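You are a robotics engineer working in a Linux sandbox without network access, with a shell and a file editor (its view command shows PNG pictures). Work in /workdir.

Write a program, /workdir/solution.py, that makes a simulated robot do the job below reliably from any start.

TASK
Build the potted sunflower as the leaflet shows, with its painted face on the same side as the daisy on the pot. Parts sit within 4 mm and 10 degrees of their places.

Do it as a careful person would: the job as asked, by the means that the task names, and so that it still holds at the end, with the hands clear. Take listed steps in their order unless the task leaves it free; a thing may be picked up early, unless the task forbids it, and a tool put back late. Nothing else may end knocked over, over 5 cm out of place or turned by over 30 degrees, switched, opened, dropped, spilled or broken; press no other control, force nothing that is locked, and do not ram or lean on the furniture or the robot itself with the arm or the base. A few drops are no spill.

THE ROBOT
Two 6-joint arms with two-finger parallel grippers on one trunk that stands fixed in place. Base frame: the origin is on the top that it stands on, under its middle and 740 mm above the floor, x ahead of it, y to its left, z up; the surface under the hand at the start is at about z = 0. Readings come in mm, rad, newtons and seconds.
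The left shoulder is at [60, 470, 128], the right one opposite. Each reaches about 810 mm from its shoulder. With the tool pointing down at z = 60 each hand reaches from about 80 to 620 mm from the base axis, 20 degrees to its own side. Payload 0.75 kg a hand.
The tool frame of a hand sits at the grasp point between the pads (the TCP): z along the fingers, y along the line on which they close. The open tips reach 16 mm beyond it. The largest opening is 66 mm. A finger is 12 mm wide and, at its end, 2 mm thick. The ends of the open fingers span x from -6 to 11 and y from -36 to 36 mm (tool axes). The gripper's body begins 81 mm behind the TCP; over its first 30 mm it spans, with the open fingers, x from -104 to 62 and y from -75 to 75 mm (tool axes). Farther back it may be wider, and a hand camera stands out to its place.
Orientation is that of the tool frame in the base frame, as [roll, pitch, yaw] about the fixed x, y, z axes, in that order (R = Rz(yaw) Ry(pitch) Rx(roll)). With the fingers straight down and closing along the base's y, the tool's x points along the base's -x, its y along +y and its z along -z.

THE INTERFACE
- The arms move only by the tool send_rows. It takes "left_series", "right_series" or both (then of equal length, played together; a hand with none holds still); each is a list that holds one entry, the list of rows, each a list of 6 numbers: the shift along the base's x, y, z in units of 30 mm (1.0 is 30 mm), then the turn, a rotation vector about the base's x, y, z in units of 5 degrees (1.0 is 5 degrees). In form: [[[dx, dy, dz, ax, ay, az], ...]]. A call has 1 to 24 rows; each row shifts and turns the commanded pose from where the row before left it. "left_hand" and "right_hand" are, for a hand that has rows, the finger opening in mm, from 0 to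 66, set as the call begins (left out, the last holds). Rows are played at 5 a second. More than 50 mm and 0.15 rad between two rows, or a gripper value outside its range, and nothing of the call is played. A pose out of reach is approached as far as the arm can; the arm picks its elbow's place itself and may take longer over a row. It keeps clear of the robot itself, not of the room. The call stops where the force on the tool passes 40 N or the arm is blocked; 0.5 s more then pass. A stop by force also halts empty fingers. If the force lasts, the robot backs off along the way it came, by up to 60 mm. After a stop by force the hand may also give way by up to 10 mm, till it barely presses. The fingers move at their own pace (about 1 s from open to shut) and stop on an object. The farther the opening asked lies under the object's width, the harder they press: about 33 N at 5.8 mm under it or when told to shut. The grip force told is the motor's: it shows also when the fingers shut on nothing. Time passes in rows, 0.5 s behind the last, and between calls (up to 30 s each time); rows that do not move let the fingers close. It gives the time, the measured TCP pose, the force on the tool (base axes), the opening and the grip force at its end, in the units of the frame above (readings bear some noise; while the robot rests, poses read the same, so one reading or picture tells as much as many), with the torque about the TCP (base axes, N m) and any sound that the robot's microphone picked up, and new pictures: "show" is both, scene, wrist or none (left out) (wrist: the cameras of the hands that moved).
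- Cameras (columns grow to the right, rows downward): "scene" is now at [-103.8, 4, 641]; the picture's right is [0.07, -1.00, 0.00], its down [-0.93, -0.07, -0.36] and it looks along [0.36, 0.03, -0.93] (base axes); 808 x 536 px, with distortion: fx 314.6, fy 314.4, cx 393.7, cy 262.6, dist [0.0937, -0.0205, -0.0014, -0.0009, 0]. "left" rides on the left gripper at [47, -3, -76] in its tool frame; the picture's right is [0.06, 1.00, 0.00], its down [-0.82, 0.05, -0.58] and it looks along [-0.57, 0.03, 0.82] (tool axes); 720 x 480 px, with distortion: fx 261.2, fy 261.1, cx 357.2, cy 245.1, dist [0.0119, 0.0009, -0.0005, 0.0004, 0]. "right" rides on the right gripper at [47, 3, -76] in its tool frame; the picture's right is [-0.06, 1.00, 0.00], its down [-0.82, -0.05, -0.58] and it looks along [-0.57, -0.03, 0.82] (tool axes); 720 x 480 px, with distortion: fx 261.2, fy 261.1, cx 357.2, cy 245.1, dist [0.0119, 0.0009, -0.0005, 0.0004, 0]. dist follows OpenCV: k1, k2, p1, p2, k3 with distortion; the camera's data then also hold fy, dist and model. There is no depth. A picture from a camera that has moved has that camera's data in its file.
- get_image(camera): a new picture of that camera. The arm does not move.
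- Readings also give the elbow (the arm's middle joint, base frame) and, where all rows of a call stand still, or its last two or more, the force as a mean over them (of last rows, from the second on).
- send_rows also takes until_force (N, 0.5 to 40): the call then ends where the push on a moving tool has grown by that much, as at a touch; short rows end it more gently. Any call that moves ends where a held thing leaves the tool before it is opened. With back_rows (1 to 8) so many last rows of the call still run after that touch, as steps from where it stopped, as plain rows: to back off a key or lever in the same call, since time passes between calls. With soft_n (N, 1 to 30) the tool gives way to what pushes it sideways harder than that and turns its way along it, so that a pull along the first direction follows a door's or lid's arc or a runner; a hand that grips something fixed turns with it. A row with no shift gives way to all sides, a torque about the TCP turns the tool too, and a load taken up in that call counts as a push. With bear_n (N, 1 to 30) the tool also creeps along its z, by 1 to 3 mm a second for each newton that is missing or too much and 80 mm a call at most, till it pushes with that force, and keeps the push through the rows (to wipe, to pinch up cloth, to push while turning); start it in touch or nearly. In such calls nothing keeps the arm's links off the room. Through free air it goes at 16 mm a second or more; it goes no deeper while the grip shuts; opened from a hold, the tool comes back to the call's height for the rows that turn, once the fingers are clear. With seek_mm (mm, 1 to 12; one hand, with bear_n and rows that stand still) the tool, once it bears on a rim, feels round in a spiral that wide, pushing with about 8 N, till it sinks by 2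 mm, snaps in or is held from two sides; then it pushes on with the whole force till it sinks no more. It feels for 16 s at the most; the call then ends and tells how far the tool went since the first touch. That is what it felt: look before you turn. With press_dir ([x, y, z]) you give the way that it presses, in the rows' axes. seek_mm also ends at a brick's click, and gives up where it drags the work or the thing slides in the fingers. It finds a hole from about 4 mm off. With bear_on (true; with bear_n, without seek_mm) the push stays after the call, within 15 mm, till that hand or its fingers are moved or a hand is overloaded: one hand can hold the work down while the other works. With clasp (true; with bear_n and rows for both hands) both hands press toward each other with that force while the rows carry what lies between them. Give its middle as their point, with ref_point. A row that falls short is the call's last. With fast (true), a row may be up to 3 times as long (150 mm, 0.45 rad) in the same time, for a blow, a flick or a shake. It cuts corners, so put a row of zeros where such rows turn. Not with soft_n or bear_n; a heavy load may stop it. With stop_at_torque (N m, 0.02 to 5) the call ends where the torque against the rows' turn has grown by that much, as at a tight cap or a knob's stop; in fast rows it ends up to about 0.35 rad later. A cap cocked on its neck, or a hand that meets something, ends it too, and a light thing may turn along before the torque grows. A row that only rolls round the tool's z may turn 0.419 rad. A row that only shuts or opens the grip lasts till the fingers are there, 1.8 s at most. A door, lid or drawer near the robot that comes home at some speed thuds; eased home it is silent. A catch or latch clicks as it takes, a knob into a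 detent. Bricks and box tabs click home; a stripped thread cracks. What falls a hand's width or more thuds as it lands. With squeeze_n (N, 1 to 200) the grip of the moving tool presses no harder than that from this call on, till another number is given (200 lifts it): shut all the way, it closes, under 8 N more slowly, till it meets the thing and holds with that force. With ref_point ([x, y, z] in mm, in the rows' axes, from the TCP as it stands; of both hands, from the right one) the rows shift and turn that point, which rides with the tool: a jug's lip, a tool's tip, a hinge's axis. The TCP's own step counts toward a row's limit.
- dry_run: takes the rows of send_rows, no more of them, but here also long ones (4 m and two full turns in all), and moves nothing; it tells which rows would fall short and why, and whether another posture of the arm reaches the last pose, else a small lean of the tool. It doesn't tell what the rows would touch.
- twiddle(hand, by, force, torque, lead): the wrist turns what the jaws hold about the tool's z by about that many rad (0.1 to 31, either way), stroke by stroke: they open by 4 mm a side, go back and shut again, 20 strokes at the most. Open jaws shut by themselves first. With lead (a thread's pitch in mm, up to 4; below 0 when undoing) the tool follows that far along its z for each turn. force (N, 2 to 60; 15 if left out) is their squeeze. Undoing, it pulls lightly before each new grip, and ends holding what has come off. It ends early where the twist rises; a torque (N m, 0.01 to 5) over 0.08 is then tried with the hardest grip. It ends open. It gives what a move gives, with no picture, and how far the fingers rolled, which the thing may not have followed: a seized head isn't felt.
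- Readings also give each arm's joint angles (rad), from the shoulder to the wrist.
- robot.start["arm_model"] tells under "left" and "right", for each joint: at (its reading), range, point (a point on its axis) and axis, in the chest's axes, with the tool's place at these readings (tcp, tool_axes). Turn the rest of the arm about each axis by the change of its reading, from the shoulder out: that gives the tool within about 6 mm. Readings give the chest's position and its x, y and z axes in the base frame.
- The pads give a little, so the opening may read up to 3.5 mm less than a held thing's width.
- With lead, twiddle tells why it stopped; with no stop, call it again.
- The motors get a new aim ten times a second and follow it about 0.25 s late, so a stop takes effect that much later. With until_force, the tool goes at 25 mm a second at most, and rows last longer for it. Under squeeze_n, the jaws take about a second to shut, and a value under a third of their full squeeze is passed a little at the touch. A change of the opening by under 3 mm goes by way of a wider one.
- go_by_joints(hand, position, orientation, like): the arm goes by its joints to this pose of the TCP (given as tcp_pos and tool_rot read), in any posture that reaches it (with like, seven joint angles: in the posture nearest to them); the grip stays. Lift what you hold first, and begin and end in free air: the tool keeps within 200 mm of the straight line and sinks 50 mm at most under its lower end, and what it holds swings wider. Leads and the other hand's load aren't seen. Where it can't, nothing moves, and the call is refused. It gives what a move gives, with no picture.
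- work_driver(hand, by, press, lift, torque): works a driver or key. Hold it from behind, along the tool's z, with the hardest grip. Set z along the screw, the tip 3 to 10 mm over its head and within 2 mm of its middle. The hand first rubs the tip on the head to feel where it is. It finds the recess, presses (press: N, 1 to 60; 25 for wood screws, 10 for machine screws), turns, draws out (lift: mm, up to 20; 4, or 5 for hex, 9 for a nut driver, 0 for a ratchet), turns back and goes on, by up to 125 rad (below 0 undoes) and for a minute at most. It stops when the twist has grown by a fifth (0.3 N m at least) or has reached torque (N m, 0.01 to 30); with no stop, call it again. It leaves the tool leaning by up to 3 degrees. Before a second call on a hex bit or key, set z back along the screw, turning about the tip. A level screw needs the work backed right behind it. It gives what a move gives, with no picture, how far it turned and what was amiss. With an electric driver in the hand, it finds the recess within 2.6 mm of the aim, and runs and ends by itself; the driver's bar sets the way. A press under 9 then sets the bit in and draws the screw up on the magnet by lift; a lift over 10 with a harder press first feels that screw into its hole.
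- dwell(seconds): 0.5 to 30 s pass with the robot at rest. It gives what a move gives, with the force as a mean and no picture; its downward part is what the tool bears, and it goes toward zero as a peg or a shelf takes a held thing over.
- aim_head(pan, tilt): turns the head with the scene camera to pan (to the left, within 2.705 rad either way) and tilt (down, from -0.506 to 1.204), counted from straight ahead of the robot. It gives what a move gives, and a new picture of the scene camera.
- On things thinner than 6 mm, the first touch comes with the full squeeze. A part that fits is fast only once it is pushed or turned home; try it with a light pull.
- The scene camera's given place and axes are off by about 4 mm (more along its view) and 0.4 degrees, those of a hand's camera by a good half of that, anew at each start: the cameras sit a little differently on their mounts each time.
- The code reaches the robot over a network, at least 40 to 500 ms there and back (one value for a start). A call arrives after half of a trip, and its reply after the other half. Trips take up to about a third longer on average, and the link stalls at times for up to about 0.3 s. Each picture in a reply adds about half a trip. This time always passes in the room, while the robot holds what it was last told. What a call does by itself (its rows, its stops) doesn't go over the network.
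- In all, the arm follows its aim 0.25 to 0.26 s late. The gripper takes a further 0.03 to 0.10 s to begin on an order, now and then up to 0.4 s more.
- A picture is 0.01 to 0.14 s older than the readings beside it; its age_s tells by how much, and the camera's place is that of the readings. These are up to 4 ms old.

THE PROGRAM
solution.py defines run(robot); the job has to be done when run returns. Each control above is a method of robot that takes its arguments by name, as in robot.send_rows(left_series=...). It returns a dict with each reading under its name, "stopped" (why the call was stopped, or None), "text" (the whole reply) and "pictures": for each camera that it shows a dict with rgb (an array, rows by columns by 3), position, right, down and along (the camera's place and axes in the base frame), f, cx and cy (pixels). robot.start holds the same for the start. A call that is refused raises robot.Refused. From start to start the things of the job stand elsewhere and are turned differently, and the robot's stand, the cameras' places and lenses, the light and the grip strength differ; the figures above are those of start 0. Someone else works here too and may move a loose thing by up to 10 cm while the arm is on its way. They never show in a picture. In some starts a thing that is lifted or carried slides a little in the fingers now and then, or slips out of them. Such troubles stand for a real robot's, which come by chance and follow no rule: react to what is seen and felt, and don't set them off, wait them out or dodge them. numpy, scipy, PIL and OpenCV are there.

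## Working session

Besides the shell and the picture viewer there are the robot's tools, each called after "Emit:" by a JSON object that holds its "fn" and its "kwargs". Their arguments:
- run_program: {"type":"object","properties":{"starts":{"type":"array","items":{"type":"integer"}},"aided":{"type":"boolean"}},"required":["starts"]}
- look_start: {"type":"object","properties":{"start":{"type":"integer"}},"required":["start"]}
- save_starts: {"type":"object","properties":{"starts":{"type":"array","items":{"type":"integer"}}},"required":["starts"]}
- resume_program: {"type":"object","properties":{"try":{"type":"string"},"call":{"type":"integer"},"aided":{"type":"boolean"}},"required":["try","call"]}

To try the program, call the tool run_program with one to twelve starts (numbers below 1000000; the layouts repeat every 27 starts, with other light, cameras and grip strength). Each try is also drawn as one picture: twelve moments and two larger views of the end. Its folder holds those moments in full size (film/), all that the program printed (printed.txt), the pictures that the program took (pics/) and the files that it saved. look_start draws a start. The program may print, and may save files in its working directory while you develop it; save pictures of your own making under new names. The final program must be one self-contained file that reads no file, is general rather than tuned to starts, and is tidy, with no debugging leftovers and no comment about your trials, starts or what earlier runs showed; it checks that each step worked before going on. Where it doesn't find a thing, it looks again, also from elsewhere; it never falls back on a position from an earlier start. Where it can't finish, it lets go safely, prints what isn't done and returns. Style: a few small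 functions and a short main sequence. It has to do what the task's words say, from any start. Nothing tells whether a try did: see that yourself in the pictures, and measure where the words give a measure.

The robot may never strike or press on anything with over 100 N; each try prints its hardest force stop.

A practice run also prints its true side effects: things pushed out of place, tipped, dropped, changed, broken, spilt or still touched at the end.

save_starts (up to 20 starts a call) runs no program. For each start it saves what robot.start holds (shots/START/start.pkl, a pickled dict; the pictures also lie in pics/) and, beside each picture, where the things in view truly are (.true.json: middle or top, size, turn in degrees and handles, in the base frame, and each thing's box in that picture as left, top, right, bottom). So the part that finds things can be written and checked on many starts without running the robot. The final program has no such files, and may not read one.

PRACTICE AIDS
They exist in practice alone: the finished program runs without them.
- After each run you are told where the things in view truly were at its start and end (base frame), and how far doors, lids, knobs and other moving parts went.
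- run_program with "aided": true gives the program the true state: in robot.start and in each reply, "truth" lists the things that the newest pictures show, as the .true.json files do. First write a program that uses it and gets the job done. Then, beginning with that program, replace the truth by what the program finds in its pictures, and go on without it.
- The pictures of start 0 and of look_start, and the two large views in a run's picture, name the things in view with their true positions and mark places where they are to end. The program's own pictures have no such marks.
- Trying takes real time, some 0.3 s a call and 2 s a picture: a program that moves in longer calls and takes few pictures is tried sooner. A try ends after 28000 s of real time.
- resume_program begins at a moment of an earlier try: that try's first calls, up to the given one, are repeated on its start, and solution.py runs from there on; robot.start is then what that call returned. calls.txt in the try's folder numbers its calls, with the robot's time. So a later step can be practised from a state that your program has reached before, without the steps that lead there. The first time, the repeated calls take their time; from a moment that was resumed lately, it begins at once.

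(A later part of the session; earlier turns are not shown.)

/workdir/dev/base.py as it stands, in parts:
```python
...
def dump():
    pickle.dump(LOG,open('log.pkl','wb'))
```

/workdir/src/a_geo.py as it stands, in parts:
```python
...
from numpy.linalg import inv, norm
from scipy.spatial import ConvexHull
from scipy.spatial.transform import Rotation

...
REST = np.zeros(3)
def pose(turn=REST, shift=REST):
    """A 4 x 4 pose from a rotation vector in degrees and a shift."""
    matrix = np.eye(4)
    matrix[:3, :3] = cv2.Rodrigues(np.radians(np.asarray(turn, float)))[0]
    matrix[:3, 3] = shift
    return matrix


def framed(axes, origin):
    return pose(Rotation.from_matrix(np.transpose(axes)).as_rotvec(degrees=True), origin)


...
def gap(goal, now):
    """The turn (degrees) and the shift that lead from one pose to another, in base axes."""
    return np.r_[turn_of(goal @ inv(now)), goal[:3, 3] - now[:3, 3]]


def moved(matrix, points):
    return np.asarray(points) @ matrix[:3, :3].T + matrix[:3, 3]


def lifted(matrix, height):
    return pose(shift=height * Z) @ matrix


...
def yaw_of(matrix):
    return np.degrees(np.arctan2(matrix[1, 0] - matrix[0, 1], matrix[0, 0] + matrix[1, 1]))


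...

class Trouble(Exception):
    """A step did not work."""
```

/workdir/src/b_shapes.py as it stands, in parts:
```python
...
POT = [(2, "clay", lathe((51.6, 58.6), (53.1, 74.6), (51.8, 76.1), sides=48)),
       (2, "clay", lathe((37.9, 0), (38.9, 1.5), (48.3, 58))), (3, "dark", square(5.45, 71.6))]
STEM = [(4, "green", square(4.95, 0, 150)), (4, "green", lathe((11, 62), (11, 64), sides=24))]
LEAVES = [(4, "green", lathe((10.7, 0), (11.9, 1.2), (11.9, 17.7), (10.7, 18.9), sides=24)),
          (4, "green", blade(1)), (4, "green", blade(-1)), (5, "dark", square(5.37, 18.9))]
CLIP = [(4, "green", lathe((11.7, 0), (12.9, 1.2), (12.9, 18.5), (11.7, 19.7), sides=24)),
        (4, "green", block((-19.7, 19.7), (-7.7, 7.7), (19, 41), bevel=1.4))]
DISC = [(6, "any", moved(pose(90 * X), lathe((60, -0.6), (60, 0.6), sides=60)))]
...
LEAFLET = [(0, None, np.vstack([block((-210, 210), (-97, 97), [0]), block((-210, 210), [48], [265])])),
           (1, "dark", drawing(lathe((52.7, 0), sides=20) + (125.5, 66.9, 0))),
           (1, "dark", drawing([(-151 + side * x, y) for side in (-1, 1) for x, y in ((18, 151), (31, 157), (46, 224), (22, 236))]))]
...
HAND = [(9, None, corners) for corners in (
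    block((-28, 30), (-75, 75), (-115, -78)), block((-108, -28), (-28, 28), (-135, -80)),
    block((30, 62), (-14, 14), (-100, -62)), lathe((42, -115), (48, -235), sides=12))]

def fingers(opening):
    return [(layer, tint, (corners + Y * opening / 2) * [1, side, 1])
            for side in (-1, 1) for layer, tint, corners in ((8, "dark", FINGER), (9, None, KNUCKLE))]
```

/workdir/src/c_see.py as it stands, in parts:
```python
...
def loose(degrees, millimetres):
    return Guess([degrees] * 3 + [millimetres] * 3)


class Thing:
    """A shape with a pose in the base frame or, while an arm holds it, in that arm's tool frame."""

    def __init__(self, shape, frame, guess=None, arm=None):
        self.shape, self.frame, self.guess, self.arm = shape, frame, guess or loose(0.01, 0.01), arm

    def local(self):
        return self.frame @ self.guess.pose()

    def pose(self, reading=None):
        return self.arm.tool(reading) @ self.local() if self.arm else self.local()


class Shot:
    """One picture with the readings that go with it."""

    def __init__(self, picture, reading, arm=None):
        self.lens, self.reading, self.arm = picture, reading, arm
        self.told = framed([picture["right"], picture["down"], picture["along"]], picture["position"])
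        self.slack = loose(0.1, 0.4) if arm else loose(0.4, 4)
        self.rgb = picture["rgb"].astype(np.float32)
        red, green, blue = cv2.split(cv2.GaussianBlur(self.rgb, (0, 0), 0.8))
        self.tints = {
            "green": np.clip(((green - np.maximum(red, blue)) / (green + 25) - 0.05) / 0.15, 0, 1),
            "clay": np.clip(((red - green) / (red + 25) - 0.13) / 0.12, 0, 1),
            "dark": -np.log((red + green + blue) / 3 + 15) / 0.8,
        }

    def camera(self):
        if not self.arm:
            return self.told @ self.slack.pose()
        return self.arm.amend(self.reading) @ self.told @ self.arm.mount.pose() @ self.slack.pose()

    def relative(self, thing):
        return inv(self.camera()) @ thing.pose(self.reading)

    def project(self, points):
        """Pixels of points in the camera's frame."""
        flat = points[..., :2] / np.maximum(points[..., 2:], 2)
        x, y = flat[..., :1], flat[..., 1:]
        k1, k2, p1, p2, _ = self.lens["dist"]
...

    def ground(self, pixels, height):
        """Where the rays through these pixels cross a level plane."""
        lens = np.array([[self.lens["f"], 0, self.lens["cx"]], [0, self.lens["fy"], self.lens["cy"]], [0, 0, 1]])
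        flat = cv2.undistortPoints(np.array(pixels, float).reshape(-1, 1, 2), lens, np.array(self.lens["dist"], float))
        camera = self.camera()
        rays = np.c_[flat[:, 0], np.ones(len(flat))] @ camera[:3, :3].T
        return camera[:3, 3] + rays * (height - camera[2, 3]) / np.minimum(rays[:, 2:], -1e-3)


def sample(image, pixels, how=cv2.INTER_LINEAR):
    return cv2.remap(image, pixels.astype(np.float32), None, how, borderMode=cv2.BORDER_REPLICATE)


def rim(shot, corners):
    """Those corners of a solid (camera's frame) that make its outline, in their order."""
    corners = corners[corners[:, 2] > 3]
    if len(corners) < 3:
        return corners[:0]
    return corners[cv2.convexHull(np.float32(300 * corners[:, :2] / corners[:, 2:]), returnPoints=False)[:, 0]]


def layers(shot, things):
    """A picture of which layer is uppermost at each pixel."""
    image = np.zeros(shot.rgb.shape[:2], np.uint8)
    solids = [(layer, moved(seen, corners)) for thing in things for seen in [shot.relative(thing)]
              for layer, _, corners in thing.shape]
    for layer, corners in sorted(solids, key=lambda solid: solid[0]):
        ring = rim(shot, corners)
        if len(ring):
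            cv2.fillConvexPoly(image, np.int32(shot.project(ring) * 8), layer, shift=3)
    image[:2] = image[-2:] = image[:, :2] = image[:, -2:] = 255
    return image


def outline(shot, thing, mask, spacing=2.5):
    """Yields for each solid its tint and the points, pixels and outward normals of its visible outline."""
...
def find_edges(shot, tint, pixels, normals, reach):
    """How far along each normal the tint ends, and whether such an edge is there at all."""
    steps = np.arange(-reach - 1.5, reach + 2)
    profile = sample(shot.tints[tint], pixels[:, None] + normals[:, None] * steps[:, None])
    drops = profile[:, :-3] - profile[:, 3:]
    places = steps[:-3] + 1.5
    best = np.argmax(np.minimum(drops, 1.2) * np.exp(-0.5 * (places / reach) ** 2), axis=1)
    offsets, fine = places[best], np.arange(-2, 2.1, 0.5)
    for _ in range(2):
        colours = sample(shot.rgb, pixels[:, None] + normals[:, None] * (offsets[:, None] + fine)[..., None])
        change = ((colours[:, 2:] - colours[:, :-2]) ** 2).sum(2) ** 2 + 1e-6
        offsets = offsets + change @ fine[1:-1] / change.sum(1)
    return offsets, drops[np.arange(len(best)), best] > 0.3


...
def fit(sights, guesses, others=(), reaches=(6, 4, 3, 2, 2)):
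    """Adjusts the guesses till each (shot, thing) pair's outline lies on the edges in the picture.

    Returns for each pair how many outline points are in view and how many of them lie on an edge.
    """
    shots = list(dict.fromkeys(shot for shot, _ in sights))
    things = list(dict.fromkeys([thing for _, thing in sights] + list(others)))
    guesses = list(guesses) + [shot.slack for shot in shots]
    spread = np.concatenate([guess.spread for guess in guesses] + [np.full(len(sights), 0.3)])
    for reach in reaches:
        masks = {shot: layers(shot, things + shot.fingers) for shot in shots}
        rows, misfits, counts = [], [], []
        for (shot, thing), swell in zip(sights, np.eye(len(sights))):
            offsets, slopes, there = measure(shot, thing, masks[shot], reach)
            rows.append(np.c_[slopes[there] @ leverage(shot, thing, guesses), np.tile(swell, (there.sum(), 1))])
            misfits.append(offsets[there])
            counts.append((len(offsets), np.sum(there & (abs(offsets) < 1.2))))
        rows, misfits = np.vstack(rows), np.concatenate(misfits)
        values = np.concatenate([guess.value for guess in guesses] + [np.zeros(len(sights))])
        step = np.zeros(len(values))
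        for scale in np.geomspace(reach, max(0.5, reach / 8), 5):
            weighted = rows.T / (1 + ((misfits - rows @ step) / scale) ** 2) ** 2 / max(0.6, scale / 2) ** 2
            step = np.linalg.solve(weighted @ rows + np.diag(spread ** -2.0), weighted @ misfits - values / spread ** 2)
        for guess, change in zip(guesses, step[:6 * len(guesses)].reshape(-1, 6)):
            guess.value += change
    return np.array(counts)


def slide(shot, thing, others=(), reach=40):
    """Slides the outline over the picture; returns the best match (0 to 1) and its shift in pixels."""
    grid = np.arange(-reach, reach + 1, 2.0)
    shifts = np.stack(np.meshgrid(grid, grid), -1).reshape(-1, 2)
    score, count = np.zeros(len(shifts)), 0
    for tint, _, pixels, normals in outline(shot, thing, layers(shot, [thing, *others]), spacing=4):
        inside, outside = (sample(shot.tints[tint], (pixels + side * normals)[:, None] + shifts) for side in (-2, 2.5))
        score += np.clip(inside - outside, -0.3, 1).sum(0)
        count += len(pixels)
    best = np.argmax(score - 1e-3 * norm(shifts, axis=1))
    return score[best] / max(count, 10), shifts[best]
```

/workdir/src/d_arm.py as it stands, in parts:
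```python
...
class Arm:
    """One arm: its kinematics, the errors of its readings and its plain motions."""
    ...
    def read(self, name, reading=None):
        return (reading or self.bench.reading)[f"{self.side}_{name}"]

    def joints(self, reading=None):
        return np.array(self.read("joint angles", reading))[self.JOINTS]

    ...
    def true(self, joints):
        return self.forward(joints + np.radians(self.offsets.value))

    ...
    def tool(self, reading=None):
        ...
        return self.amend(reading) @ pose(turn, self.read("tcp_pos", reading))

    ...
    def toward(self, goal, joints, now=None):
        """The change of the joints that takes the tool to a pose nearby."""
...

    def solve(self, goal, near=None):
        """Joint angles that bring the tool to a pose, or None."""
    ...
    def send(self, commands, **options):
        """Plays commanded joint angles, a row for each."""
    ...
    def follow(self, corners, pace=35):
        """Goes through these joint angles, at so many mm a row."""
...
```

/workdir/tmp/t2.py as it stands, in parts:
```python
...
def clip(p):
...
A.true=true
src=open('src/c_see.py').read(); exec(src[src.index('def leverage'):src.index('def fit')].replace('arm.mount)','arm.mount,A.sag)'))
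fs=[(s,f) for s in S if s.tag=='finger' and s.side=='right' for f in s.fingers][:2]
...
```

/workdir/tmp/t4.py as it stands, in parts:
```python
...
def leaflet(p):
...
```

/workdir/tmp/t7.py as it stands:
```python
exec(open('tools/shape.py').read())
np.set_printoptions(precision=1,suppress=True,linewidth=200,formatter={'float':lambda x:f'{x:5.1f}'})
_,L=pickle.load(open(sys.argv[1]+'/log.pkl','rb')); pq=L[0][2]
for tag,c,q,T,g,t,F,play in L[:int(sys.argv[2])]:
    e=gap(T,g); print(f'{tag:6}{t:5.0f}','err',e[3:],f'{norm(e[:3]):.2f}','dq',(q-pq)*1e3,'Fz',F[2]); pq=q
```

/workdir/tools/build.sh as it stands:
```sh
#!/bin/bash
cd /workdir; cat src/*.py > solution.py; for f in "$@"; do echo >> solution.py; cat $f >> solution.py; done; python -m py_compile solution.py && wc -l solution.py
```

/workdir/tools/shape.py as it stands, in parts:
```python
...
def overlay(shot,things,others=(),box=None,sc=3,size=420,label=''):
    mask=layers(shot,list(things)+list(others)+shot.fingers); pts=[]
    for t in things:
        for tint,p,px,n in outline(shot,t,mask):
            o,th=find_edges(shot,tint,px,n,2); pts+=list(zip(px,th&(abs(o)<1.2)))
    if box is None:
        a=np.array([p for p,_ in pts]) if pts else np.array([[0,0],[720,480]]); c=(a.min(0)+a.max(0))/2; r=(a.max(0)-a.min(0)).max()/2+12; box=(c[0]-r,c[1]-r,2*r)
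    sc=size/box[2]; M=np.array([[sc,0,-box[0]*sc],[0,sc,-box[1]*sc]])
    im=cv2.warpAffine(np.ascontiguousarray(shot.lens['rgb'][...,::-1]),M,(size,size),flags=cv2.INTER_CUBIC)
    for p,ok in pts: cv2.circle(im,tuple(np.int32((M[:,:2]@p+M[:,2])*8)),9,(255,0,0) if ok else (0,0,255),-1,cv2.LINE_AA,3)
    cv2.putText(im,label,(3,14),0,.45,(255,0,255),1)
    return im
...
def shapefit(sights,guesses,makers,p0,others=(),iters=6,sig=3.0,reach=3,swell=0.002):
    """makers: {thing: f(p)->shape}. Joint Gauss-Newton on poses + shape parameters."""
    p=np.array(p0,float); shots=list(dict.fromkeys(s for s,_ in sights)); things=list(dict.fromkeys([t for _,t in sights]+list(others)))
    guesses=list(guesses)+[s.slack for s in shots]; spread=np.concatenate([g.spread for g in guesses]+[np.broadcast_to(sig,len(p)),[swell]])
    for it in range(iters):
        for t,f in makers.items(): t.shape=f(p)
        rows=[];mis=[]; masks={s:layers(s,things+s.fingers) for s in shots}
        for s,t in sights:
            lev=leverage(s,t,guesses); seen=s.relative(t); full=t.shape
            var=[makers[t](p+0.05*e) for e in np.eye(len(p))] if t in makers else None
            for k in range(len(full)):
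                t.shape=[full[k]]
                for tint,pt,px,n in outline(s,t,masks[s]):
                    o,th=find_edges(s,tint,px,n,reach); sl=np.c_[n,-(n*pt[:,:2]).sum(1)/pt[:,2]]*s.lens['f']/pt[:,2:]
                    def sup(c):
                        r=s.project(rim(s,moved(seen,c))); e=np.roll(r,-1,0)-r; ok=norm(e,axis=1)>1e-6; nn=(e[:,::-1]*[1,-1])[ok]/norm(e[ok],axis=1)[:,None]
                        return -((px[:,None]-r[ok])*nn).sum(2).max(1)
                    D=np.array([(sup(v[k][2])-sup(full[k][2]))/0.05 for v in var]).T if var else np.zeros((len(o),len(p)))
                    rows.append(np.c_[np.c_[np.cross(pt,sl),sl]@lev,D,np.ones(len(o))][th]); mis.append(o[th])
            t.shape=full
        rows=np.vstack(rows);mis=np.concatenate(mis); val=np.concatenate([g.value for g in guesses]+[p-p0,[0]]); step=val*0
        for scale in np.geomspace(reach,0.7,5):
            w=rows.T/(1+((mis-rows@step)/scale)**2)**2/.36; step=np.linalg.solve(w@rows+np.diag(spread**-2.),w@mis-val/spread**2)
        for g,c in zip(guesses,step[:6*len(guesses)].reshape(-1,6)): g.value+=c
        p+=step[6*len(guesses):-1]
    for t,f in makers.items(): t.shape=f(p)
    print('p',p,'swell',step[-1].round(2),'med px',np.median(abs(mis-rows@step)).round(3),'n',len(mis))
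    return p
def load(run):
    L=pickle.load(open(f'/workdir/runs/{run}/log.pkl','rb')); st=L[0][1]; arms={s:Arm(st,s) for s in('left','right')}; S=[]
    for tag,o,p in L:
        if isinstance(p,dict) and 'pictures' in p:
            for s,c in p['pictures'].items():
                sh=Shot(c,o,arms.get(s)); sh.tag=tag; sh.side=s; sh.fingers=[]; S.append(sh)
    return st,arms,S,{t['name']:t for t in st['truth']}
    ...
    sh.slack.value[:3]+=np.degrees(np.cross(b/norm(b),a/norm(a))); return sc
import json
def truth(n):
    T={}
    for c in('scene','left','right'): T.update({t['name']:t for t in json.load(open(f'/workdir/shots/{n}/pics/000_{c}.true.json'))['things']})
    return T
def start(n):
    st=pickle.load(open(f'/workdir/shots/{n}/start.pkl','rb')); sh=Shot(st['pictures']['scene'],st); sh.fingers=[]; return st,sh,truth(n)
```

```bash
cd /workdir; python tmp/t7.py $(ls -d runs/* | tail -1) 80 | tr -s ' '
```

```text
arrive 10 err [ 1.5 2.5 -10.2] 1.46 dq [ 0.0 0.0 0.0 0.0 0.0 0.0] Fz 2.4
zero 11 err [ 1.5 2.4 -10.2] 1.46 dq [ 0.0 -2.0 2.0 0.0 0.0 0.0] Fz 2.6
zero 12 err [ 1.4 2.4 -10.2] 1.46 dq [ 0.0 0.0 0.0 0.0 0.0 0.0] Fz 2.2
zero 12 err [ 1.3 2.3 -10.2] 1.42 dq [ 0.0 0.0 0.0 0.0 0.0 0.0] Fz 2.1
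zero 13 err [ 1.3 2.2 -10.1] 1.42 dq [ 0.0 0.0 0.0 0.0 0.0 0.0] Fz 2.5
zero 14 err [ 1.2 2.2 -10.1] 1.42 dq [ 0.0 0.0 0.0 0.0 0.0 0.0] Fz 1.6
nudge 15 err [ 1.0 -0.4 -6.3] 1.24 dq [ 0.0 -9.0 -2.0 -2.0 8.0 -10.0] Fz -1.7
nudge 16 err [ 0.8 -0.5 3.7] 0.92 dq [ 5.0 -21.0 3.0 -11.0 -15.0 0.0] Fz 1.6
nudge 16 err [ 0.3 -2.7 3.5] 0.45 dq [ 2.0 0.0 -1.0 -1.0 12.0 1.0] Fz -2.5
nudge 17 err [ 0.3 -1.9 4.1] 0.50 dq [ 0.0 2.0 -6.0 0.0 2.0 0.0] Fz -2.1
nudge 18 err [ -0.8 1.1 3.2] 0.73 dq [ 0.0 5.0 -1.0 5.0 -11.0 2.0] Fz -0.3
nudge 19 err [ -1.8 0.8 0.7] 0.42 dq [ 0.0 5.0 0.0 5.0 7.0 7.0] Fz 1.3
nudge 20 err [ -0.5 -0.0 -1.2] 0.46 dq [ 0.0 2.0 0.0 -7.0 5.0 0.0] Fz -1.3
nudge 21 err [ 0.1 0.9 -1.0] 0.25 dq [ 0.0 0.0 0.0 -3.0 -7.0 0.0] Fz 1.3
nudge 21 err [ 0.1 0.9 -1.1] 0.25 dq [ 1.0 0.0 0.0 0.0 0.0 0.0] Fz 1.3
nudge 22 err [ -1.3 0.7 -3.0] 0.40 dq [ 0.0 0.0 7.0 7.0 -1.0 -7.0] Fz 2.5
nudge 23 err [ -1.5 -0.5 -2.3] 0.66 dq [ -1.0 0.0 -4.0 0.0 8.0 0.0] Fz -1.6
nudge 24 err [ 0.6 1.5 -1.5] 0.36 dq [ 0.0 0.0 0.0 -7.0 -12.0 0.0] Fz 2.7
down 25 err [ 0.5 1.2 -1.5] 0.34 dq [ 0.0 0.0 4.0 0.0 -2.0 0.0] Fz 2.8
down 26 err [ 0.7 0.4 0.4] 0.19 dq [ -2.0 -5.0 5.0 5.0 -1.0 0.0] Fz 2.9
down 26 err [ 0.7 -0.5 -1.0] 0.10 dq [ -2.0 -2.0 9.0 0.0 -4.0 0.0] Fz 3.6
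down 27 err [ 0.3 -1.3 0.2] 0.21 dq [ 0.0 -2.0 3.0 0.0 0.0 2.0] Fz -0.6
down 28 err [ 0.6 -2.5 2.0] 0.43 dq [ 0.0 0.0 -3.0 -2.0 9.0 0.0] Fz -2.1
down 29 err [ 1.4 1.0 3.0] 0.76 dq [ 0.0 0.0 3.0 0.0 -21.0 2.0] Fz 2.3
down 30 err [ 0.6 0.3 3.6] 0.53 dq [ 0.0 0.0 0.0 2.0 2.0 -4.0] Fz 1.3
down 31 err [ 0.3 -1.4 1.9] 0.26 dq [ 0.0 0.0 7.0 2.0 5.0 0.0] Fz -0.8
down 32 err [ 0.3 0.9 1.4] 0.31 dq [ 4.0 0.0 7.0 -4.0 -16.0 2.0] Fz 2.4
down 32 err [ 0.0 -0.0 -2.6] 0.11 dq [ 0.0 0.0 16.0 0.0 -9.0 0.0] Fz 2.1
down 33 err [ 0.0 -0.1 -1.7] 0.11 dq [ 0.0 0.0 0.0 0.0 0.0 0.0] Fz 0.4
down 34 err [ -0.1 -0.1 -0.7] 0.11 dq [ 0.0 0.0 0.0 0.0 0.0 0.0] Fz 0.0
down 35 err [ -0.1 -0.3 0.2] 0.22 dq [ 0.0 0.0 0.0 0.0 0.0 0.0] Fz -0.7
down 36 err [ -0.2 -0.1 -0.1] 0.11 dq [ 0.0 0.0 5.0 -2.0 -5.0 0.0] Fz 1.5
down 36 err [ -0.2 0.1 0.8] 0.14 dq [ 0.0 0.0 0.0 0.0 0.0 0.0] Fz 2.2
down 37 err [ -0.2 0.5 1.1] 0.10 dq [ 0.0 0.0 3.0 0.0 -5.0 0.0] Fz 2.5
down 38 err [ -1.3 1.0 -1.5] 0.25 dq [ 0.0 0.0 13.0 7.0 -11.0 -4.0] Fz 2.1
down 39 err [ -1.1 0.2 -3.0] 0.33 dq [ 0.0 0.0 7.0 -1.0 -5.0 0.0] Fz 2.2
down 40 err [ -1.1 0.1 -2.0] 0.33 dq [ 0.0 -1.0 1.0 0.0 0.0 0.0] Fz 1.1
down 41 err [ 0.3 0.6 -1.0] 0.31 dq [ 0.0 0.0 0.0 -7.0 -2.0 0.0] Fz 1.6
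arrive 42 err [ 0.0 2.6 -9.5] 1.36 dq [ -4.0 28.0 -82.0 14.0 74.0 0.0] Fz 2.7
zero 44 err [ 0.0 2.4 -9.4] 1.36 dq [ 0.0 0.0 0.0 0.0 0.0 0.0] Fz 2.5
zero 45 err [ 0.1 2.3 -9.4] 1.36 dq [ -2.0 0.0 0.0 0.0 0.0 0.0] Fz 3.2
zero 46 err [ 0.1 2.1 -9.3] 1.36 dq [ 0.0 -2.0 2.0 0.0 0.0 0.0] Fz 3.0
zero 48 err [ 0.4 2.0 -9.1] 1.36 dq [ 0.0 0.0 0.0 0.0 0.0 0.0] Fz 1.4
zero 49 err [ 0.4 1.9 -9.0] 1.36 dq [ 0.0 0.0 0.0 0.0 0.0 0.0] Fz 1.0
nudge 51 err [ 1.3 -0.3 -2.8] 0.14 dq [ 0.0 -19.0 9.0 -7.0 -9.0 0.0] Fz 2.7
nudge 52 err [ 0.9 -1.0 -2.7] 0.32 dq [ 2.0 0.0 0.0 -2.0 4.0 0.0] Fz -1.5
nudge 54 err [ 0.2 -0.9 0.6] 0.16 dq [ 2.0 0.0 -11.0 0.0 7.0 2.0] Fz -1.6
nudge 55 err [ 0.1 -0.8 1.0] 0.12 dq [ 0.0 0.0 0.0 0.0 0.0 0.0] Fz -1.2
nudge 56 err [ 0.1 0.1 1.3] 0.16 dq [ 0.0 0.0 -1.0 0.0 -2.0 0.0] Fz -2.6
nudge 58 err [ 0.4 0.5 1.6] 0.48 dq [ 2.0 0.0 0.0 -4.0 -2.0 11.0] Fz -0.2
nudge 59 err [ -0.4 0.4 1.7] 0.47 dq [ 1.0 0.0 -2.0 -1.0 0.0 0.0] Fz -1.5
nudge 61 err [ -1.4 0.5 2.3] 0.35 dq [ 0.0 0.0 0.0 5.0 0.0 -2.0] Fz -0.4
nudge 62 err [ -1.0 0.7 2.0] 0.32 dq [ 0.0 0.0 2.0 -2.0 -2.0 -5.0] Fz -0.8
nudge 64 err [ -1.6 -0.3 -0.6] 0.33 dq [ 0.0 0.0 7.0 2.0 0.0 -6.0] Fz -0.5
nudge 65 err [ -0.5 -1.0 -0.7] 0.40 dq [ -3.0 0.0 0.0 2.0 4.0 -1.0] Fz -2.4
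nudge 66 err [ 0.1 -0.7 -0.7] 0.30 dq [ 0.0 0.0 0.0 -4.0 -2.0 1.0] Fz -1.7
down 68 err [ 0.5 -0.1 0.6] 0.21 dq [ 0.0 0.0 -2.0 0.0 -3.0 0.0] Fz -1.0
down 69 err [ 0.7 0.7 1.7] 0.32 dq [ 0.0 0.0 2.0 0.0 -6.0 0.0] Fz 2.4
down 71 err [ 0.7 0.6 -1.6] 0.12 dq [ 0.0 0.0 12.0 0.0 -8.0 0.0] Fz 2.1
down 72 err [ 0.8 0.3 -2.1] 0.11 dq [ 0.0 0.0 5.0 0.0 -2.0 2.0] Fz 2.0
down 74 err [ 0.8 0.1 -1.2] 0.23 dq [ 0.0 0.0 0.0 -2.0 0.0 2.0] Fz 0.4
down 75 err [ 0.7 0.0 -0.2] 0.23 dq [ 0.0 0.0 2.0 0.0 0.0 2.0] Fz 1.1
down 76 err [ -0.2 0.7 -3.0] 0.30 dq [ 0.0 -2.0 12.0 6.0 -12.0 0.0] Fz 2.2
down 78 err [ -0.3 0.4 -2.0] 0.28 dq [ 0.0 -2.0 4.0 0.0 -4.0 0.0] Fz 1.7
down 79 err [ -0.4 0.2 -0.9] 0.28 dq [ 0.0 0.0 0.0 0.0 0.0 0.0] Fz -0.1
down 81 err [ 1.1 -0.5 0.0] 0.34 dq [ 0.0 -3.0 5.0 -7.0 -5.0 0.0] Fz 1.4
down 82 err [ 0.6 -0.2 1.1] 0.34 dq [ 2.0 0.0 2.0 -2.0 0.0 0.0] Fz 1.2
down 84 err [ -0.6 -0.5 2.2] 0.03 dq [ 0.0 -2.0 0.0 5.0 2.0 -2.0] Fz 2.3
down 85 err [ -0.6 -0.3 2.3] 0.07 dq [ 0.0 0.0 3.0 0.0 -6.0 0.0] Fz 2.3
down 86 err [ -0.5 0.1 2.0] 0.21 dq [ 0.0 0.0 4.0 0.0 -5.0 -2.0] Fz 2.6
down 88 err [ -0.5 0.7 1.1] 0.32 dq [ 0.0 0.0 6.0 0.0 -7.0 -2.0] Fz 2.6
down 89 err [ 0.4 -0.1 -1.0] 0.26 dq [ 0.0 0.0 11.0 -3.0 -7.0 0.0] Fz 1.1
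down 91 err [ -0.3 -0.3 -0.4] 0.16 dq [ 0.0 0.0 2.0 3.0 0.0 0.0] Fz 2.3
down 92 err [ -1.4 -0.1 -0.1] 0.20 dq [ 0.0 0.0 3.0 4.0 -2.0 0.0] Fz 0.6
down 94 err [ -1.2 -0.2 0.8] 0.20 dq [ 0.0 0.0 0.0 1.0 0.0 0.0] Fz 0.7
down 95 err [ -0.5 -0.2 1.8] 0.15 dq [ 0.0 0.0 0.0 -3.0 -1.0 -1.0] Fz 0.3
```

```bash
cd /workdir; cat > dev/e4.py <<'E'
import pickle
class Bench:
    def __init__(s,robot): s.robot=robot; s.reading=robot.start
def down(yaw,lean,p): return pose(yaw*Z,p)@pose((180-lean)*Y)
def run(robot):
    b=Bench(robot); L,R=Arm(b,'left'),Arm(b,'right'); LOG=[]
    def log(tag,goal): LOG.append((tag,R.command.copy(),R.joints(),R.tool(),goal,b.reading['t'],R.read('force'),R.play.copy()))
    L.follow([L.solve(down(0,0,(200,400,300)))]); R.follow([R.solve(down(0,0,(200,-400,300)))])
    for g in (down(90,15,(150,0,240)),down(20,0,(170,30,180))):
      for mode in ('peck','peckslow','peckw','wig','wigw','low'):
        R.follow([R.solve(lifted(g,30)),R.solve(g)]); up=R.toward(lifted(g,8),R.joints(),g); w=np.array([1,0,0,1,0,1])*8e-3; wa=np.array([4,10,8,6,6,6])*1e-3
        for i in range(12):
            c=R.command+(1 if i==0 else .35 if mode=='low' else .7)*R.toward(g,R.joints(),R.tool())
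            R.send({'peck':[c+up,c+up,c],'peckslow':[c+up,c+up,c+up*.75,c+up*.5,c+up*.25,c],'peckw':[c+up+w,c+up+w,c+up-w,c+up-w,c+up*.5,c],
                'wig':[c+wa*2,c+wa*2,c-wa,c-wa,c],'wigw':[c+wa*np.sign(up)*2]*2+[c],'low':[c]}[mode]); log(mode,g)
    pickle.dump((robot.start['arm_model'],LOG),open('log.pkl','wb'))
E
tools/build.sh dev/e4.py; cat > tmp/t10.py <<'E'
exec(open('tools/shape.py').read())
_,L=pickle.load(open(sys.argv[1]+'/log.pkl','rb'))
for i in range(0,len(L),12):
    e=np.array([gap(l[3],l[4]) for l in L[i:i+12]]); print(f'{L[i][0]:9}','lat',norm(e[:,3:5],axis=1).round(1),'z',e[:,5].round(1),'rot',norm(e[4:,:3],axis=1).mean().round(2))
E
```

```text
443 solution.py
```

Emit:
{"fn": "run_program", "kwargs": {"starts": [13], "aided": true}}

```text
start 13: the program ran to its end; ended at 235 s after 158 calls; force stops 0; side effects: none; picture: runs/010_start13/film.png
truly, at the start (base frame, mm): daisy pot middle [164.0, 26.0, 36.0], turned -76.0 degrees; square stem middle [194.0, -105.0, 86.0], turned -89.0 degrees; leaf pair middle [189.0, -248.0, 25.0], turned -176.0 degrees; disc clip middle [320.0, -350.0, 21.0], turned -101.0 degrees; sunflower disc middle [154.0, 258.0, 70.0], turned -122.0 degrees; sunflower leaflet middle [380.0, 133.0, 133.0], turned -92.0 degrees; flower parts board middle [144.0, -160.0, 20.0], turned -89.0 degrees; sunflower disc holder middle [156.0, 257.0, 16.0], turned -122.0 degrees
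truly, at the end (base frame, mm): daisy pot middle [164.0, 26.0, 36.0], turned -76.0 degrees; square stem middle [194.0, -105.0, 86.0], turned -89.0 degrees; leaf pair middle [189.0, -248.0, 25.0], turned -176.0 degrees; disc clip middle [320.0, -350.0, 21.0], turned -101.0 degrees; sunflower disc middle [154.0, 258.0, 70.0], turned -122.0 degrees; sunflower leaflet middle [380.0, 133.0, 133.0], turned -92.0 degrees; flower parts board middle [144.0, -160.0, 20.0], turned -89.0 degrees; sunflower disc holder middle [156.0, 257.0, 16.0], turned -122.0 degrees
```

```bash
cd /workdir; python tmp/t10.py $(ls -d runs/* | tail -1)
```

```text
peck      lat [0.6 0.1 1.7 0.8 0.7 0.7 0.7 0.3 0.3 0.4 0.4 0.8] z [-0.5  2.2 -0.2  2.3  2.3 -2.3 -0.5  1.4  2.7 -2.7  0.2  2. ] rot 0.22
peckslow  lat [0.8 1.1 1.3 1.6 2.  0.6 1.3 1.1 2.1 1.4 0.4 0.5] z [ 1.4 -0.6 -1.6  0.7  0.5 -0.6  0.5  2.6  2.1  4.7  0.9  2.9] rot 0.31
peckw     lat [4.3 1.5 1.1 2.  1.3 1.3 1.1 1.7 0.9 0.6 0.6 0.2] z [ 0.3 -1.9  0.1  2.2  2.5  4.8  0.2 -2.7  1.3  1.5  1.6 -0.2] rot 0.32
wig       lat [4.3 2.4 2.5 2.1 1.4 1.1 1.3 1.2 1.4 1.9 0.6 0.6] z [-1.6 -1.1 -0.5  0.  -0.5 -0.6  0.4 -1.   0.1  2.7 -1.5 -1.1] rot 0.23
wigw      lat [2.3 0.8 0.7 1.8 1.2 2.6 1.  1.4 0.5 1.3 1.8 0.2] z [-3.7 -1.4 -0.4  0.7  0.2 -0.7 -0.8  0.1  1.4  1.8 -1.2  0.7] rot 0.28
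low       lat [1.1 0.2 0.4 1.1 1.2 0.8 0.8 0.8 0.1 0.2 0.3 0.4] z [-8.  -3.  -3.  -3.  -2.8 -0.4 -0.1  0.1  1.7  1.9  2.1  2.2] rot 0.21
peck      lat [1.6 1.3 0.7 1.2 2.2 1.6 0.9 0.9 1.3 1.9 1.2 1.4] z [-4.  -2.3  1.1  2.8 -0.5  7.8 -0.2  2.6  0.8  3.4  0.5 -4.7] rot 0.3
peckslow  lat [2.6 0.2 0.1 1.6 0.1 1.  1.4 0.9 0.7 0.4 1.  1.2] z [-2.6  0.1 -1.4  1.7 -0.6  1.5  1.7 -0.8  4.3  3.9  1.3 -2.3] rot 0.32
peckw     lat [1.5 2.  1.5 0.6 1.9 0.7 2.5 1.1 0.4 0.3 0.3 0.5] z [-2.9  1.4  5.9  3.4  4.9 -0.8 -2.3  0.6  0.1 -1.9 -5.4 -2.9] rot 0.33
wig       lat [2.1 1.6 1.3 0.6 1.3 2.1 3.  1.5 0.5 2.7 0.9 2.1] z [-4.2 -4.6  5.4 -2.3  2.2  0.2  0.9 -1.9 -2.2  2.1 -0.1 -1.1] rot 0.23
wigw      lat [2.8 0.3 1.1 0.9 1.2 0.7 0.6 1.5 0.4 0.6 0.2 0.7] z [-6.  -2.2 -1.   1.2  1.3  2.1  1.  -1.2  2.6 -0.5  0.  -0. ] rot 0.3
low       lat [3.7 3.2 0.8 1.1 1.2 0.3 0.2 0.2 1.2 1.3 1.4 0.8] z [-7.  -2.7 -2.2 -1.2 -0.2  0.8  1.   1.1  1.4  2.5  2.7  2.8] rot 0.31
```

```bash
cd /workdir
python - <<'E'
s=open('src/a_geo.py').read()
s=s.replace('from scipy.spatial import ConvexHull\n','from scipy.spatial import ConvexHull, cKDTree\n')
s=s.replace('''

class Trouble''','''

def skin(shape, spacing):
    """Points spread over a shape's surface."""
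    points = []
    for _, _, corners in shape:
        for a, b, c in corners[ConvexHull(corners, qhull_options="QJ").simplices]:
            parts = int(max(norm(a - b), norm(a - c), norm(b - c)) / spacing) + 1
            u, v = np.tril_indices(parts + 1)
            points.append(a + (np.outer(u - v, b - a) + np.outer(v, c - a)) / parts)
    points = np.vstack([corners for _, _, corners in shape] + points)
    return points[np.unique(np.round(points / spacing) @ [1, 1e3, 1e6], return_index=True)[1]]


class Trouble''')
open('src/a_geo.py','w').write(s)

s=open('src/c_see.py').read()
a=s.index('class Thing:'); b=s.index('    def camera(self)')
s=s[:a]+'''class Thing:
    """A shape with a pose in the base frame or, while an arm holds it, in that arm's tool frame."""

    def __init__(self, shape, frame, arm=None):
        self.shape, self.frame, self.arm, self.guess, self.cloud = shape, frame, arm, loose(0.01, 0.01), None
        self.middle = np.mean([corners.mean(0) for _, tint, corners in shape if tint] or [REST], axis=0)

    def local(self):
        """The pose with the guess, which turns a held thing about the pads and any other about its middle."""
        if self.arm:
            return pose(shift=PAD) @ self.guess.pose() @ pose(shift=-PAD) @ self.frame
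        return self.frame @ pose(shift=self.middle) @ self.guess.pose() @ pose(shift=-self.middle)

    def pose(self, reading=None):
        return self.arm.tool(reading) @ self.local() if self.arm else self.local()

    def centre(self):
        return moved(self.pose(), self.middle)

    def doubt(self, guess):
        """Takes the pose found so far as the start of a new guess."""
        self.frame, self.guess = self.local(), guess
        return guess

    def points(self):
        if self.cloud is None:
            self.cloud = skin(self.shape, 4 if self.shape[0][0] else 7)
        return self.cloud


class Shot:
    """One picture with the readings that go with it."""

    def __init__(self, picture, reading, arms, arm=None):
        self.lens, self.reading, self.arm = picture, reading, arm
        self.told = framed([picture["right"], picture["down"], picture["along"]], picture["position"])
        self.slack = loose(0.1, 0.4) if arm else loose(0.4, 4)
        self.hands = [Thing(fingers(each.read("grip_width", reading)) + HAND * (each is not arm), pose(), each) for each in arms]
        self.rgb = picture["rgb"].astype(np.float32)
        smooth = cv2.GaussianBlur(self.rgb, (0, 0), 0.8)
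        red, green, blue = cv2.split(smooth)
        self.tints = {
            "green": np.clip(((green - np.maximum(red, blue)) / (green + 25) - 0.05) / 0.15, 0, 1),
            "clay": np.clip(((red - green) / (red + 25) - 0.13) / 0.12, 0, 1),
            "yellow": np.clip(((2 * green - red - blue) / (green + 25) - 0.12) / 0.15, 0, 1) * (red > green),
            "dark": -np.log((red + green + blue) / 3 + 15) / 0.8,
            "any": np.log(smooth + 15) / 0.8,
        }

'''+s[b:]
s=s.replace('''    def ground(self, pixels, height):''','''    def pixels(self, points):
        return self.project(moved(inv(self.camera()), points))

    def ground(self, pixels, height):''')
s=s.replace('''    drops = profile[:, :-3] - profile[:, 3:]
''','''    drops = contrast(profile[:, :-3], profile[:, 3:])
''')
s=s.replace('''def rim(shot, corners):''','''def contrast(inside, outside):
    """How much a tint falls off, or how much a full colour changes."""
    return inside - outside if inside.ndim == 2 else norm(inside - outside, axis=2)


def rim(corners):''').replace('rim(shot, ','rim(')
s=s.replace("for thing in things for seen in [shot.relative(thing)]","for thing in dict.fromkeys([*things, *shot.hands]) for seen in [shot.relative(thing)]\n             ").replace("\n             \n","\n")
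s=s.replace("layers(shot, things + shot.fingers)","layers(shot, things)")
s=s.replace("        if len(ring):\n","        if layer and len(ring):\n")
s=s[:s.index('def slide')]+'''def slide(shot, thing, mask, reach, stride=2.0):
    """Slides the outline over the picture; returns the best match (0 to 1) and its shift in pixels."""
    grid = np.arange(-(reach // stride), reach // stride + 1) * stride
    shifts = np.stack(np.meshgrid(grid, grid), -1).reshape(-1, 2)
    score, count = np.zeros(len(shifts)), 0
    for tint, _, pixels, normals in outline(shot, thing, mask, spacing=1.5 * stride):
        inside, outside = (sample(shot.tints[tint], (pixels + side * stride * normals)[:, None] + shifts) for side in (-0.8, 1.1))
        score += np.clip(contrast(inside, outside), -0.3, 1).sum(0)
        count += len(pixels)
    best = np.argmax(score - 1e-3 * norm(shifts, axis=1))
    return score[best] / max(count, 10), shifts[best]


def aim(shot, thing, reach):
    """Turns the camera's slack so that the thing's outline comes to lie where it matches best."""
    score, shift = slide(shot, thing, layers(shot, [thing]), reach)
    centre = moved(shot.relative(thing), thing.middle)
    before = centre / centre[2]
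    after = before + np.r_[shift / shot.lens["f"], 0]
    shot.slack.value[:3] += np.degrees(np.cross(after / norm(after), before / norm(before)))
    return score


def candidates(shot, shape, tint, rests, known):
    """The poses of a shape that best explain a patch of its tint, with their scores."""
    taken = cv2.dilate(layers(shot, [thing for thing in known if thing.shape is not LEAFLET]), np.ones((3, 3))) > 0
    patches = cv2.morphologyEx(np.uint8((shot.tints[tint] > 0.5) & ~taken), cv2.MORPH_CLOSE, np.ones((5, 5)))
    _, _, boxes, middles = cv2.connectedComponentsWithStats(patches)
    found = []
    for (_, _, width, height, area), middle in zip(boxes[1:], middles[1:]):
        for rest, yaws in rests:
            thing = Thing(shape, rest)
            level = thing.centre()[2]
            spot = shot.ground(middle, level)[0]
            scale = shot.lens["f"] / norm(spot - shot.camera()[:3, 3])
            if area < 150 * scale ** 2 or not on_bench(spot, known):
                continue
            for yaw in yaws:
                thing.frame = pose(yaw * Z) @ rest
                thing.frame[:3, 3] += spot - thing.centre()
                stride = max(2, 3 * scale)
                score, shift = slide(shot, thing, layers(shot, [thing]), max(width, height) / 3 + 2 * stride, stride)
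                found.append((score, pose(shift=shot.ground(middle + shift, level)[0] - spot) @ thing.frame))
    return sorted(found, key=lambda entry: -entry[0])


def on_bench(spot, known):
    """Whether a spot lies between the arms and not behind the leaflet."""
    hidden = any(abs(x) < 215 and y > -92 for thing in known if thing.shape is LEAFLET for x, y, _ in [moved(inv(thing.pose()), spot)])
    return -100 < spot[0] < 600 and abs(spot[1]) < 520 and not hidden
'''
open('src/c_see.py','w').write(s)
s=open('src/b_shapes.py').read()
s=s.replace('''

def fingers(opening)''','''PAD = np.array([3.5, 0, 8])       # the middle of the grip in the tool frame
CAMERA = np.array([47, 0, -76])


def fingers(opening)''')
open('src/b_shapes.py','w').write(s)
s=open('tools/shape.py').read()
s=s.replace("+shot.fingers)",")").replace("things+s.fingers","things").replace("rim(s,","rim(")
s=s[:s.index('def load(run)')]+'''import json
class FakeBench:
    def __init__(b,st):
        b.robot=b; b.start=b.reading=st; b.arms=[Arm(b,s) for s in('left','right')]
def truth(n):
    T={}
    for c in('scene','left','right'): T.update({t['name']:t for t in json.load(open(f'/workdir/shots/{n}/pics/000_{c}.true.json'))['things']})
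    return T
def start(n):
    st=pickle.load(open(f'/workdir/shots/{n}/start.pkl','rb')); return st,Shot(st['pictures']['scene'],st,FakeBench(st).arms),truth(n)
'''
open('tools/shape.py','w').write(s)
E
cat > tmp/t11.py <<'E'
exec(open('tools/shape.py').read())
import time
def rest(shape,turn,level=4):
    f=pose(turn); f[2,3]=level-min(moved(f,c)[:,2].min() for _,_,c in shape); return f
K={'daisy pot':(POT,'clay',[(pose(),[0])]),'sunflower leaflet':(LEAFLET,'clay',[(pose(),range(-120,-59,5))]),
 'sunflower disc':(DISC,'yellow',[(pose(shift=70*Z),range(0,180,10))]),
 'leaf pair':(LEAVES,'green',[(rest(LEAVES,REST),range(0,180,10))]),'square stem':(STEM,'green',[(rest(STEM,REST,11),[0,45])]),
 'disc clip':(CLIP,'green',[(rest(CLIP,REST),range(0,180,20)),(rest(CLIP,75*X),range(0,360,20))])}
for n in range(27):
    st,sh,T=start(n); known=[]; out=f'{n:2}'; t0=time.time()
    for name,(shape,tint,rests) in K.items():
        if name=='sunflower leaflet':
            if name in T: known.append(Thing(shape,pose(T[name]['yaw']*Z,T[name]['centre'][:2]+[0])))
            continue
        c=candidates(sh,shape,tint,rests,known)
        if not c: out+=f' | {name[-4:]} none'; continue
        th=Thing(shape,c[0][1]); e=norm(th.centre()[:2]-T[name]['centre'][:2]); far=[s for s,f in c if norm(f[:2,3]-c[0][1][:2,3])>40]
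        out+=f' | {name[-4:]} {c[0][0]:.2f}/{far[0] if far else 0:.2f} e{e:4.0f} y{(yaw_of(th.frame)-T[name]["yaw"]+90)%180-90:4.0f}'; known.append(th)
    print(out,f'{time.time()-t0:.1f}s')
E
python tmp/t11.py
```

```text
 0 |  pot 0.87/0.52 e   6 y -69 | disc 0.76/0.49 e   8 y  -3 | pair 0.84/0.36 e   6 y   3 | stem 0.75/0.31 e   3 y -90 | clip 0.95/0.00 e   5 y  -5 0.9s
 1 |  pot 0.90/0.45 e   5 y  83 | disc 0.69/0.45 e   7 y  -4 | pair 0.72/0.32 e   9 y  -3 | stem 0.70/0.39 e   4 y -55 | clip 0.88/0.52 e   8 y   9 1.4s
 2 |  pot 0.79/0.35 e   6 y  71 | disc 0.68/0.43 e   5 y  -5 | pair 0.81/0.33 e   9 y   3 | stem 0.69/0.19 e   8 y -43 | clip 0.86/0.00 e  11 y   7 1.1s
 3 |  pot 0.88/0.42 e   3 y  79 | disc 0.53/0.00 e   3 y  -5 | pair 0.85/0.27 e   3 y   2 | stem 0.72/0.24 e   3 y -89 | clip 0.96/0.00 e   1 y   5 0.9s
 4 |  pot 0.94/0.57 e   5 y   0 | disc 0.65/0.44 e   6 y  -1 | pair 0.66/0.32 e   7 y  -4 | stem 0.68/0.41 e   4 y -53 | clip 0.93/0.00 e   3 y   6 1.4s
 5 |  pot 0.96/0.39 e   6 y  22 | disc 0.79/0.38 e   5 y  -1 | pair 0.86/0.31 e  12 y  -1 | stem 0.70/0.40 e   9 y -45 | clip 0.93/0.00 e   5 y  -6 1.0s
 6 |  pot 0.80/0.55 e   9 y -38 | disc 0.71/0.43 e  10 y   4 | pair 0.86/0.32 e   7 y   0 | stem 0.71/0.53 e   9 y -90 | clip 0.85/0.00 e  10 y  -9 1.2s
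 7 |  pot 0.92/0.32 e   5 y  21 | disc 0.76/0.47 e   3 y  -1 | pair 0.89/0.34 e   5 y   1 | stem 0.70/0.38 e   8 y -90 | clip 0.92/0.00 e   6 y   7 1.5s
 8 |  pot 0.88/0.42 e   4 y  88 | disc 0.68/0.40 e   5 y   2 | pair 0.84/0.30 e   6 y  -3 | stem 0.69/0.22 e   2 y -90 | clip 0.85/0.00 e   2 y  12 1.7s
 9 |  pot 0.85/0.50 e   5 y -79 | disc 0.70/0.41 e   2 y  -2 | pair 0.66/0.31 e   8 y  -4 | stem 0.67/0.19 e   5 y  86 | clip 0.88/0.00 e   7 y  -5 1.1s
10 |  pot 0.82/0.45 e   2 y  38 | disc 0.53/0.39 e   2 y   1 | pair 0.70/0.34 e   7 y  -5 | stem 0.74/0.24 e   4 y -45 | clip 0.92/0.68 e   3 y  -4 1.2s
11 |  pot 0.85/0.49 e   7 y -23 | disc 0.76/0.39 e   4 y   3 | pair 0.93/0.32 e   6 y  -1 | stem 0.74/0.21 e   3 y -43 | clip 0.89/0.00 e   9 y -14 0.9s
12 |  pot 0.79/0.43 e   5 y  34 | disc 0.62/0.32 e   1 y  -5 | pair 0.74/0.29 e   5 y   4 | stem 0.76/0.36 e   4 y -90 | clip 0.98/0.00 e   4 y  -4 0.9s
13 |  pot 0.85/0.30 e   3 y  76 | disc 0.53/0.25 e   1 y   2 | pair 0.68/0.30 e   4 y  -4 | stem 0.69/0.18 e   5 y  89 | clip 0.92/0.00 e   2 y   1 0.8s
14 |  pot 0.88/0.50 e   7 y -65 | disc 0.77/0.39 e   6 y  -1 | pair 0.62/0.31 e   8 y  -5 | stem 0.69/0.23 e   7 y -87 | clip 0.94/0.00 e   6 y   2 1.2s
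15 |  pot 0.93/0.48 e   5 y  12 | disc 0.68/0.52 e   2 y  -8 | pair 0.79/0.27 e   6 y  -4 | stem 0.63/0.25 e   5 y -87 | clip 0.80/0.00 e  11 y   6 0.8s
16 |  pot 0.94/0.44 e   6 y -33 | disc 0.46/0.23 e   6 y   4 | pair 0.58/0.29 e   3 y   5 | stem 0.70/0.23 e   5 y  89 | clip 0.90/0.47 e   8 y   4 1.0s
17 |  pot 0.91/0.45 e   3 y  85 | disc 0.61/0.51 e   1 y   1 | pair 0.78/0.54 e   8 y   4 | stem 0.63/0.23 e   3 y -39 | clip 0.85/0.49 e   2 y   5 2.3s
18 |  pot 0.93/0.52 e   4 y -64 | disc 0.73/0.37 e   3 y   3 | pair 0.66/0.31 e   5 y -12 | stem 0.68/0.22 e  22 y -90 | clip 0.92/0.00 e  11 y   1 1.2s
19 |  pot 0.86/0.66 e   2 y  65 | disc 0.57/0.44 e  16 y  -3 | pair 0.86/0.31 e   1 y  -1 | stem 0.68/0.33 e   1 y -41 | clip 0.82/0.00 e   2 y   1 1.1s
20 |  pot 0.79/0.43 e   3 y -83 | disc 0.72/0.50 e   5 y  -7 | pair 0.79/0.59 e   3 y  -3 | stem 0.69/0.38 e  14 y -90 | clip 0.86/0.55 e   6 y   8 2.2s
21 |  pot 0.93/0.49 e   6 y -77 | disc 0.62/0.51 e   6 y   1 | pair 0.64/0.57 e   6 y  -5 | stem 0.68/0.26 e   9 y -90 | clip 0.93/0.48 e   8 y  -5 2.2s
22 |  pot 0.92/0.30 e   9 y -12 | disc 0.75/0.48 e  10 y   2 | pair 0.92/0.34 e   8 y   1 | stem 0.67/0.37 e   7 y -55 | clip 0.90/0.00 e   8 y   1 1.0s
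23 |  pot 0.85/0.49 e   6 y  62 | disc 0.79/0.46 e   4 y  -1 | pair 0.77/0.32 e   6 y   4 | stem 0.72/0.33 e   9 y -90 | clip 0.94/0.00 e   7 y   8 1.0s
24 |  pot 0.86/0.54 e   7 y -90 | disc 0.68/0.45 e  12 y  -5 | pair 0.83/0.34 e   5 y   2 | stem 0.74/0.42 e   6 y -46 | clip 0.95/0.00 e   6 y   1 0.9s
25 |  pot 0.87/0.55 e   4 y -81 | disc 0.75/0.40 e  10 y  -3 | pair 0.85/0.33 e   5 y   1 | stem 0.65/0.24 e   3 y -87 | clip 0.79/0.00 e   2 y   8 1.1s
26 |  pot 0.88/0.45 e   2 y -77 | disc 0.46/0.00 e   6 y  -5 | pair 0.87/0.28 e   4 y  -1 | stem 0.66/0.21 e   2 y -45 | clip 0.86/0.00 e   2 y   7 0.9s
```

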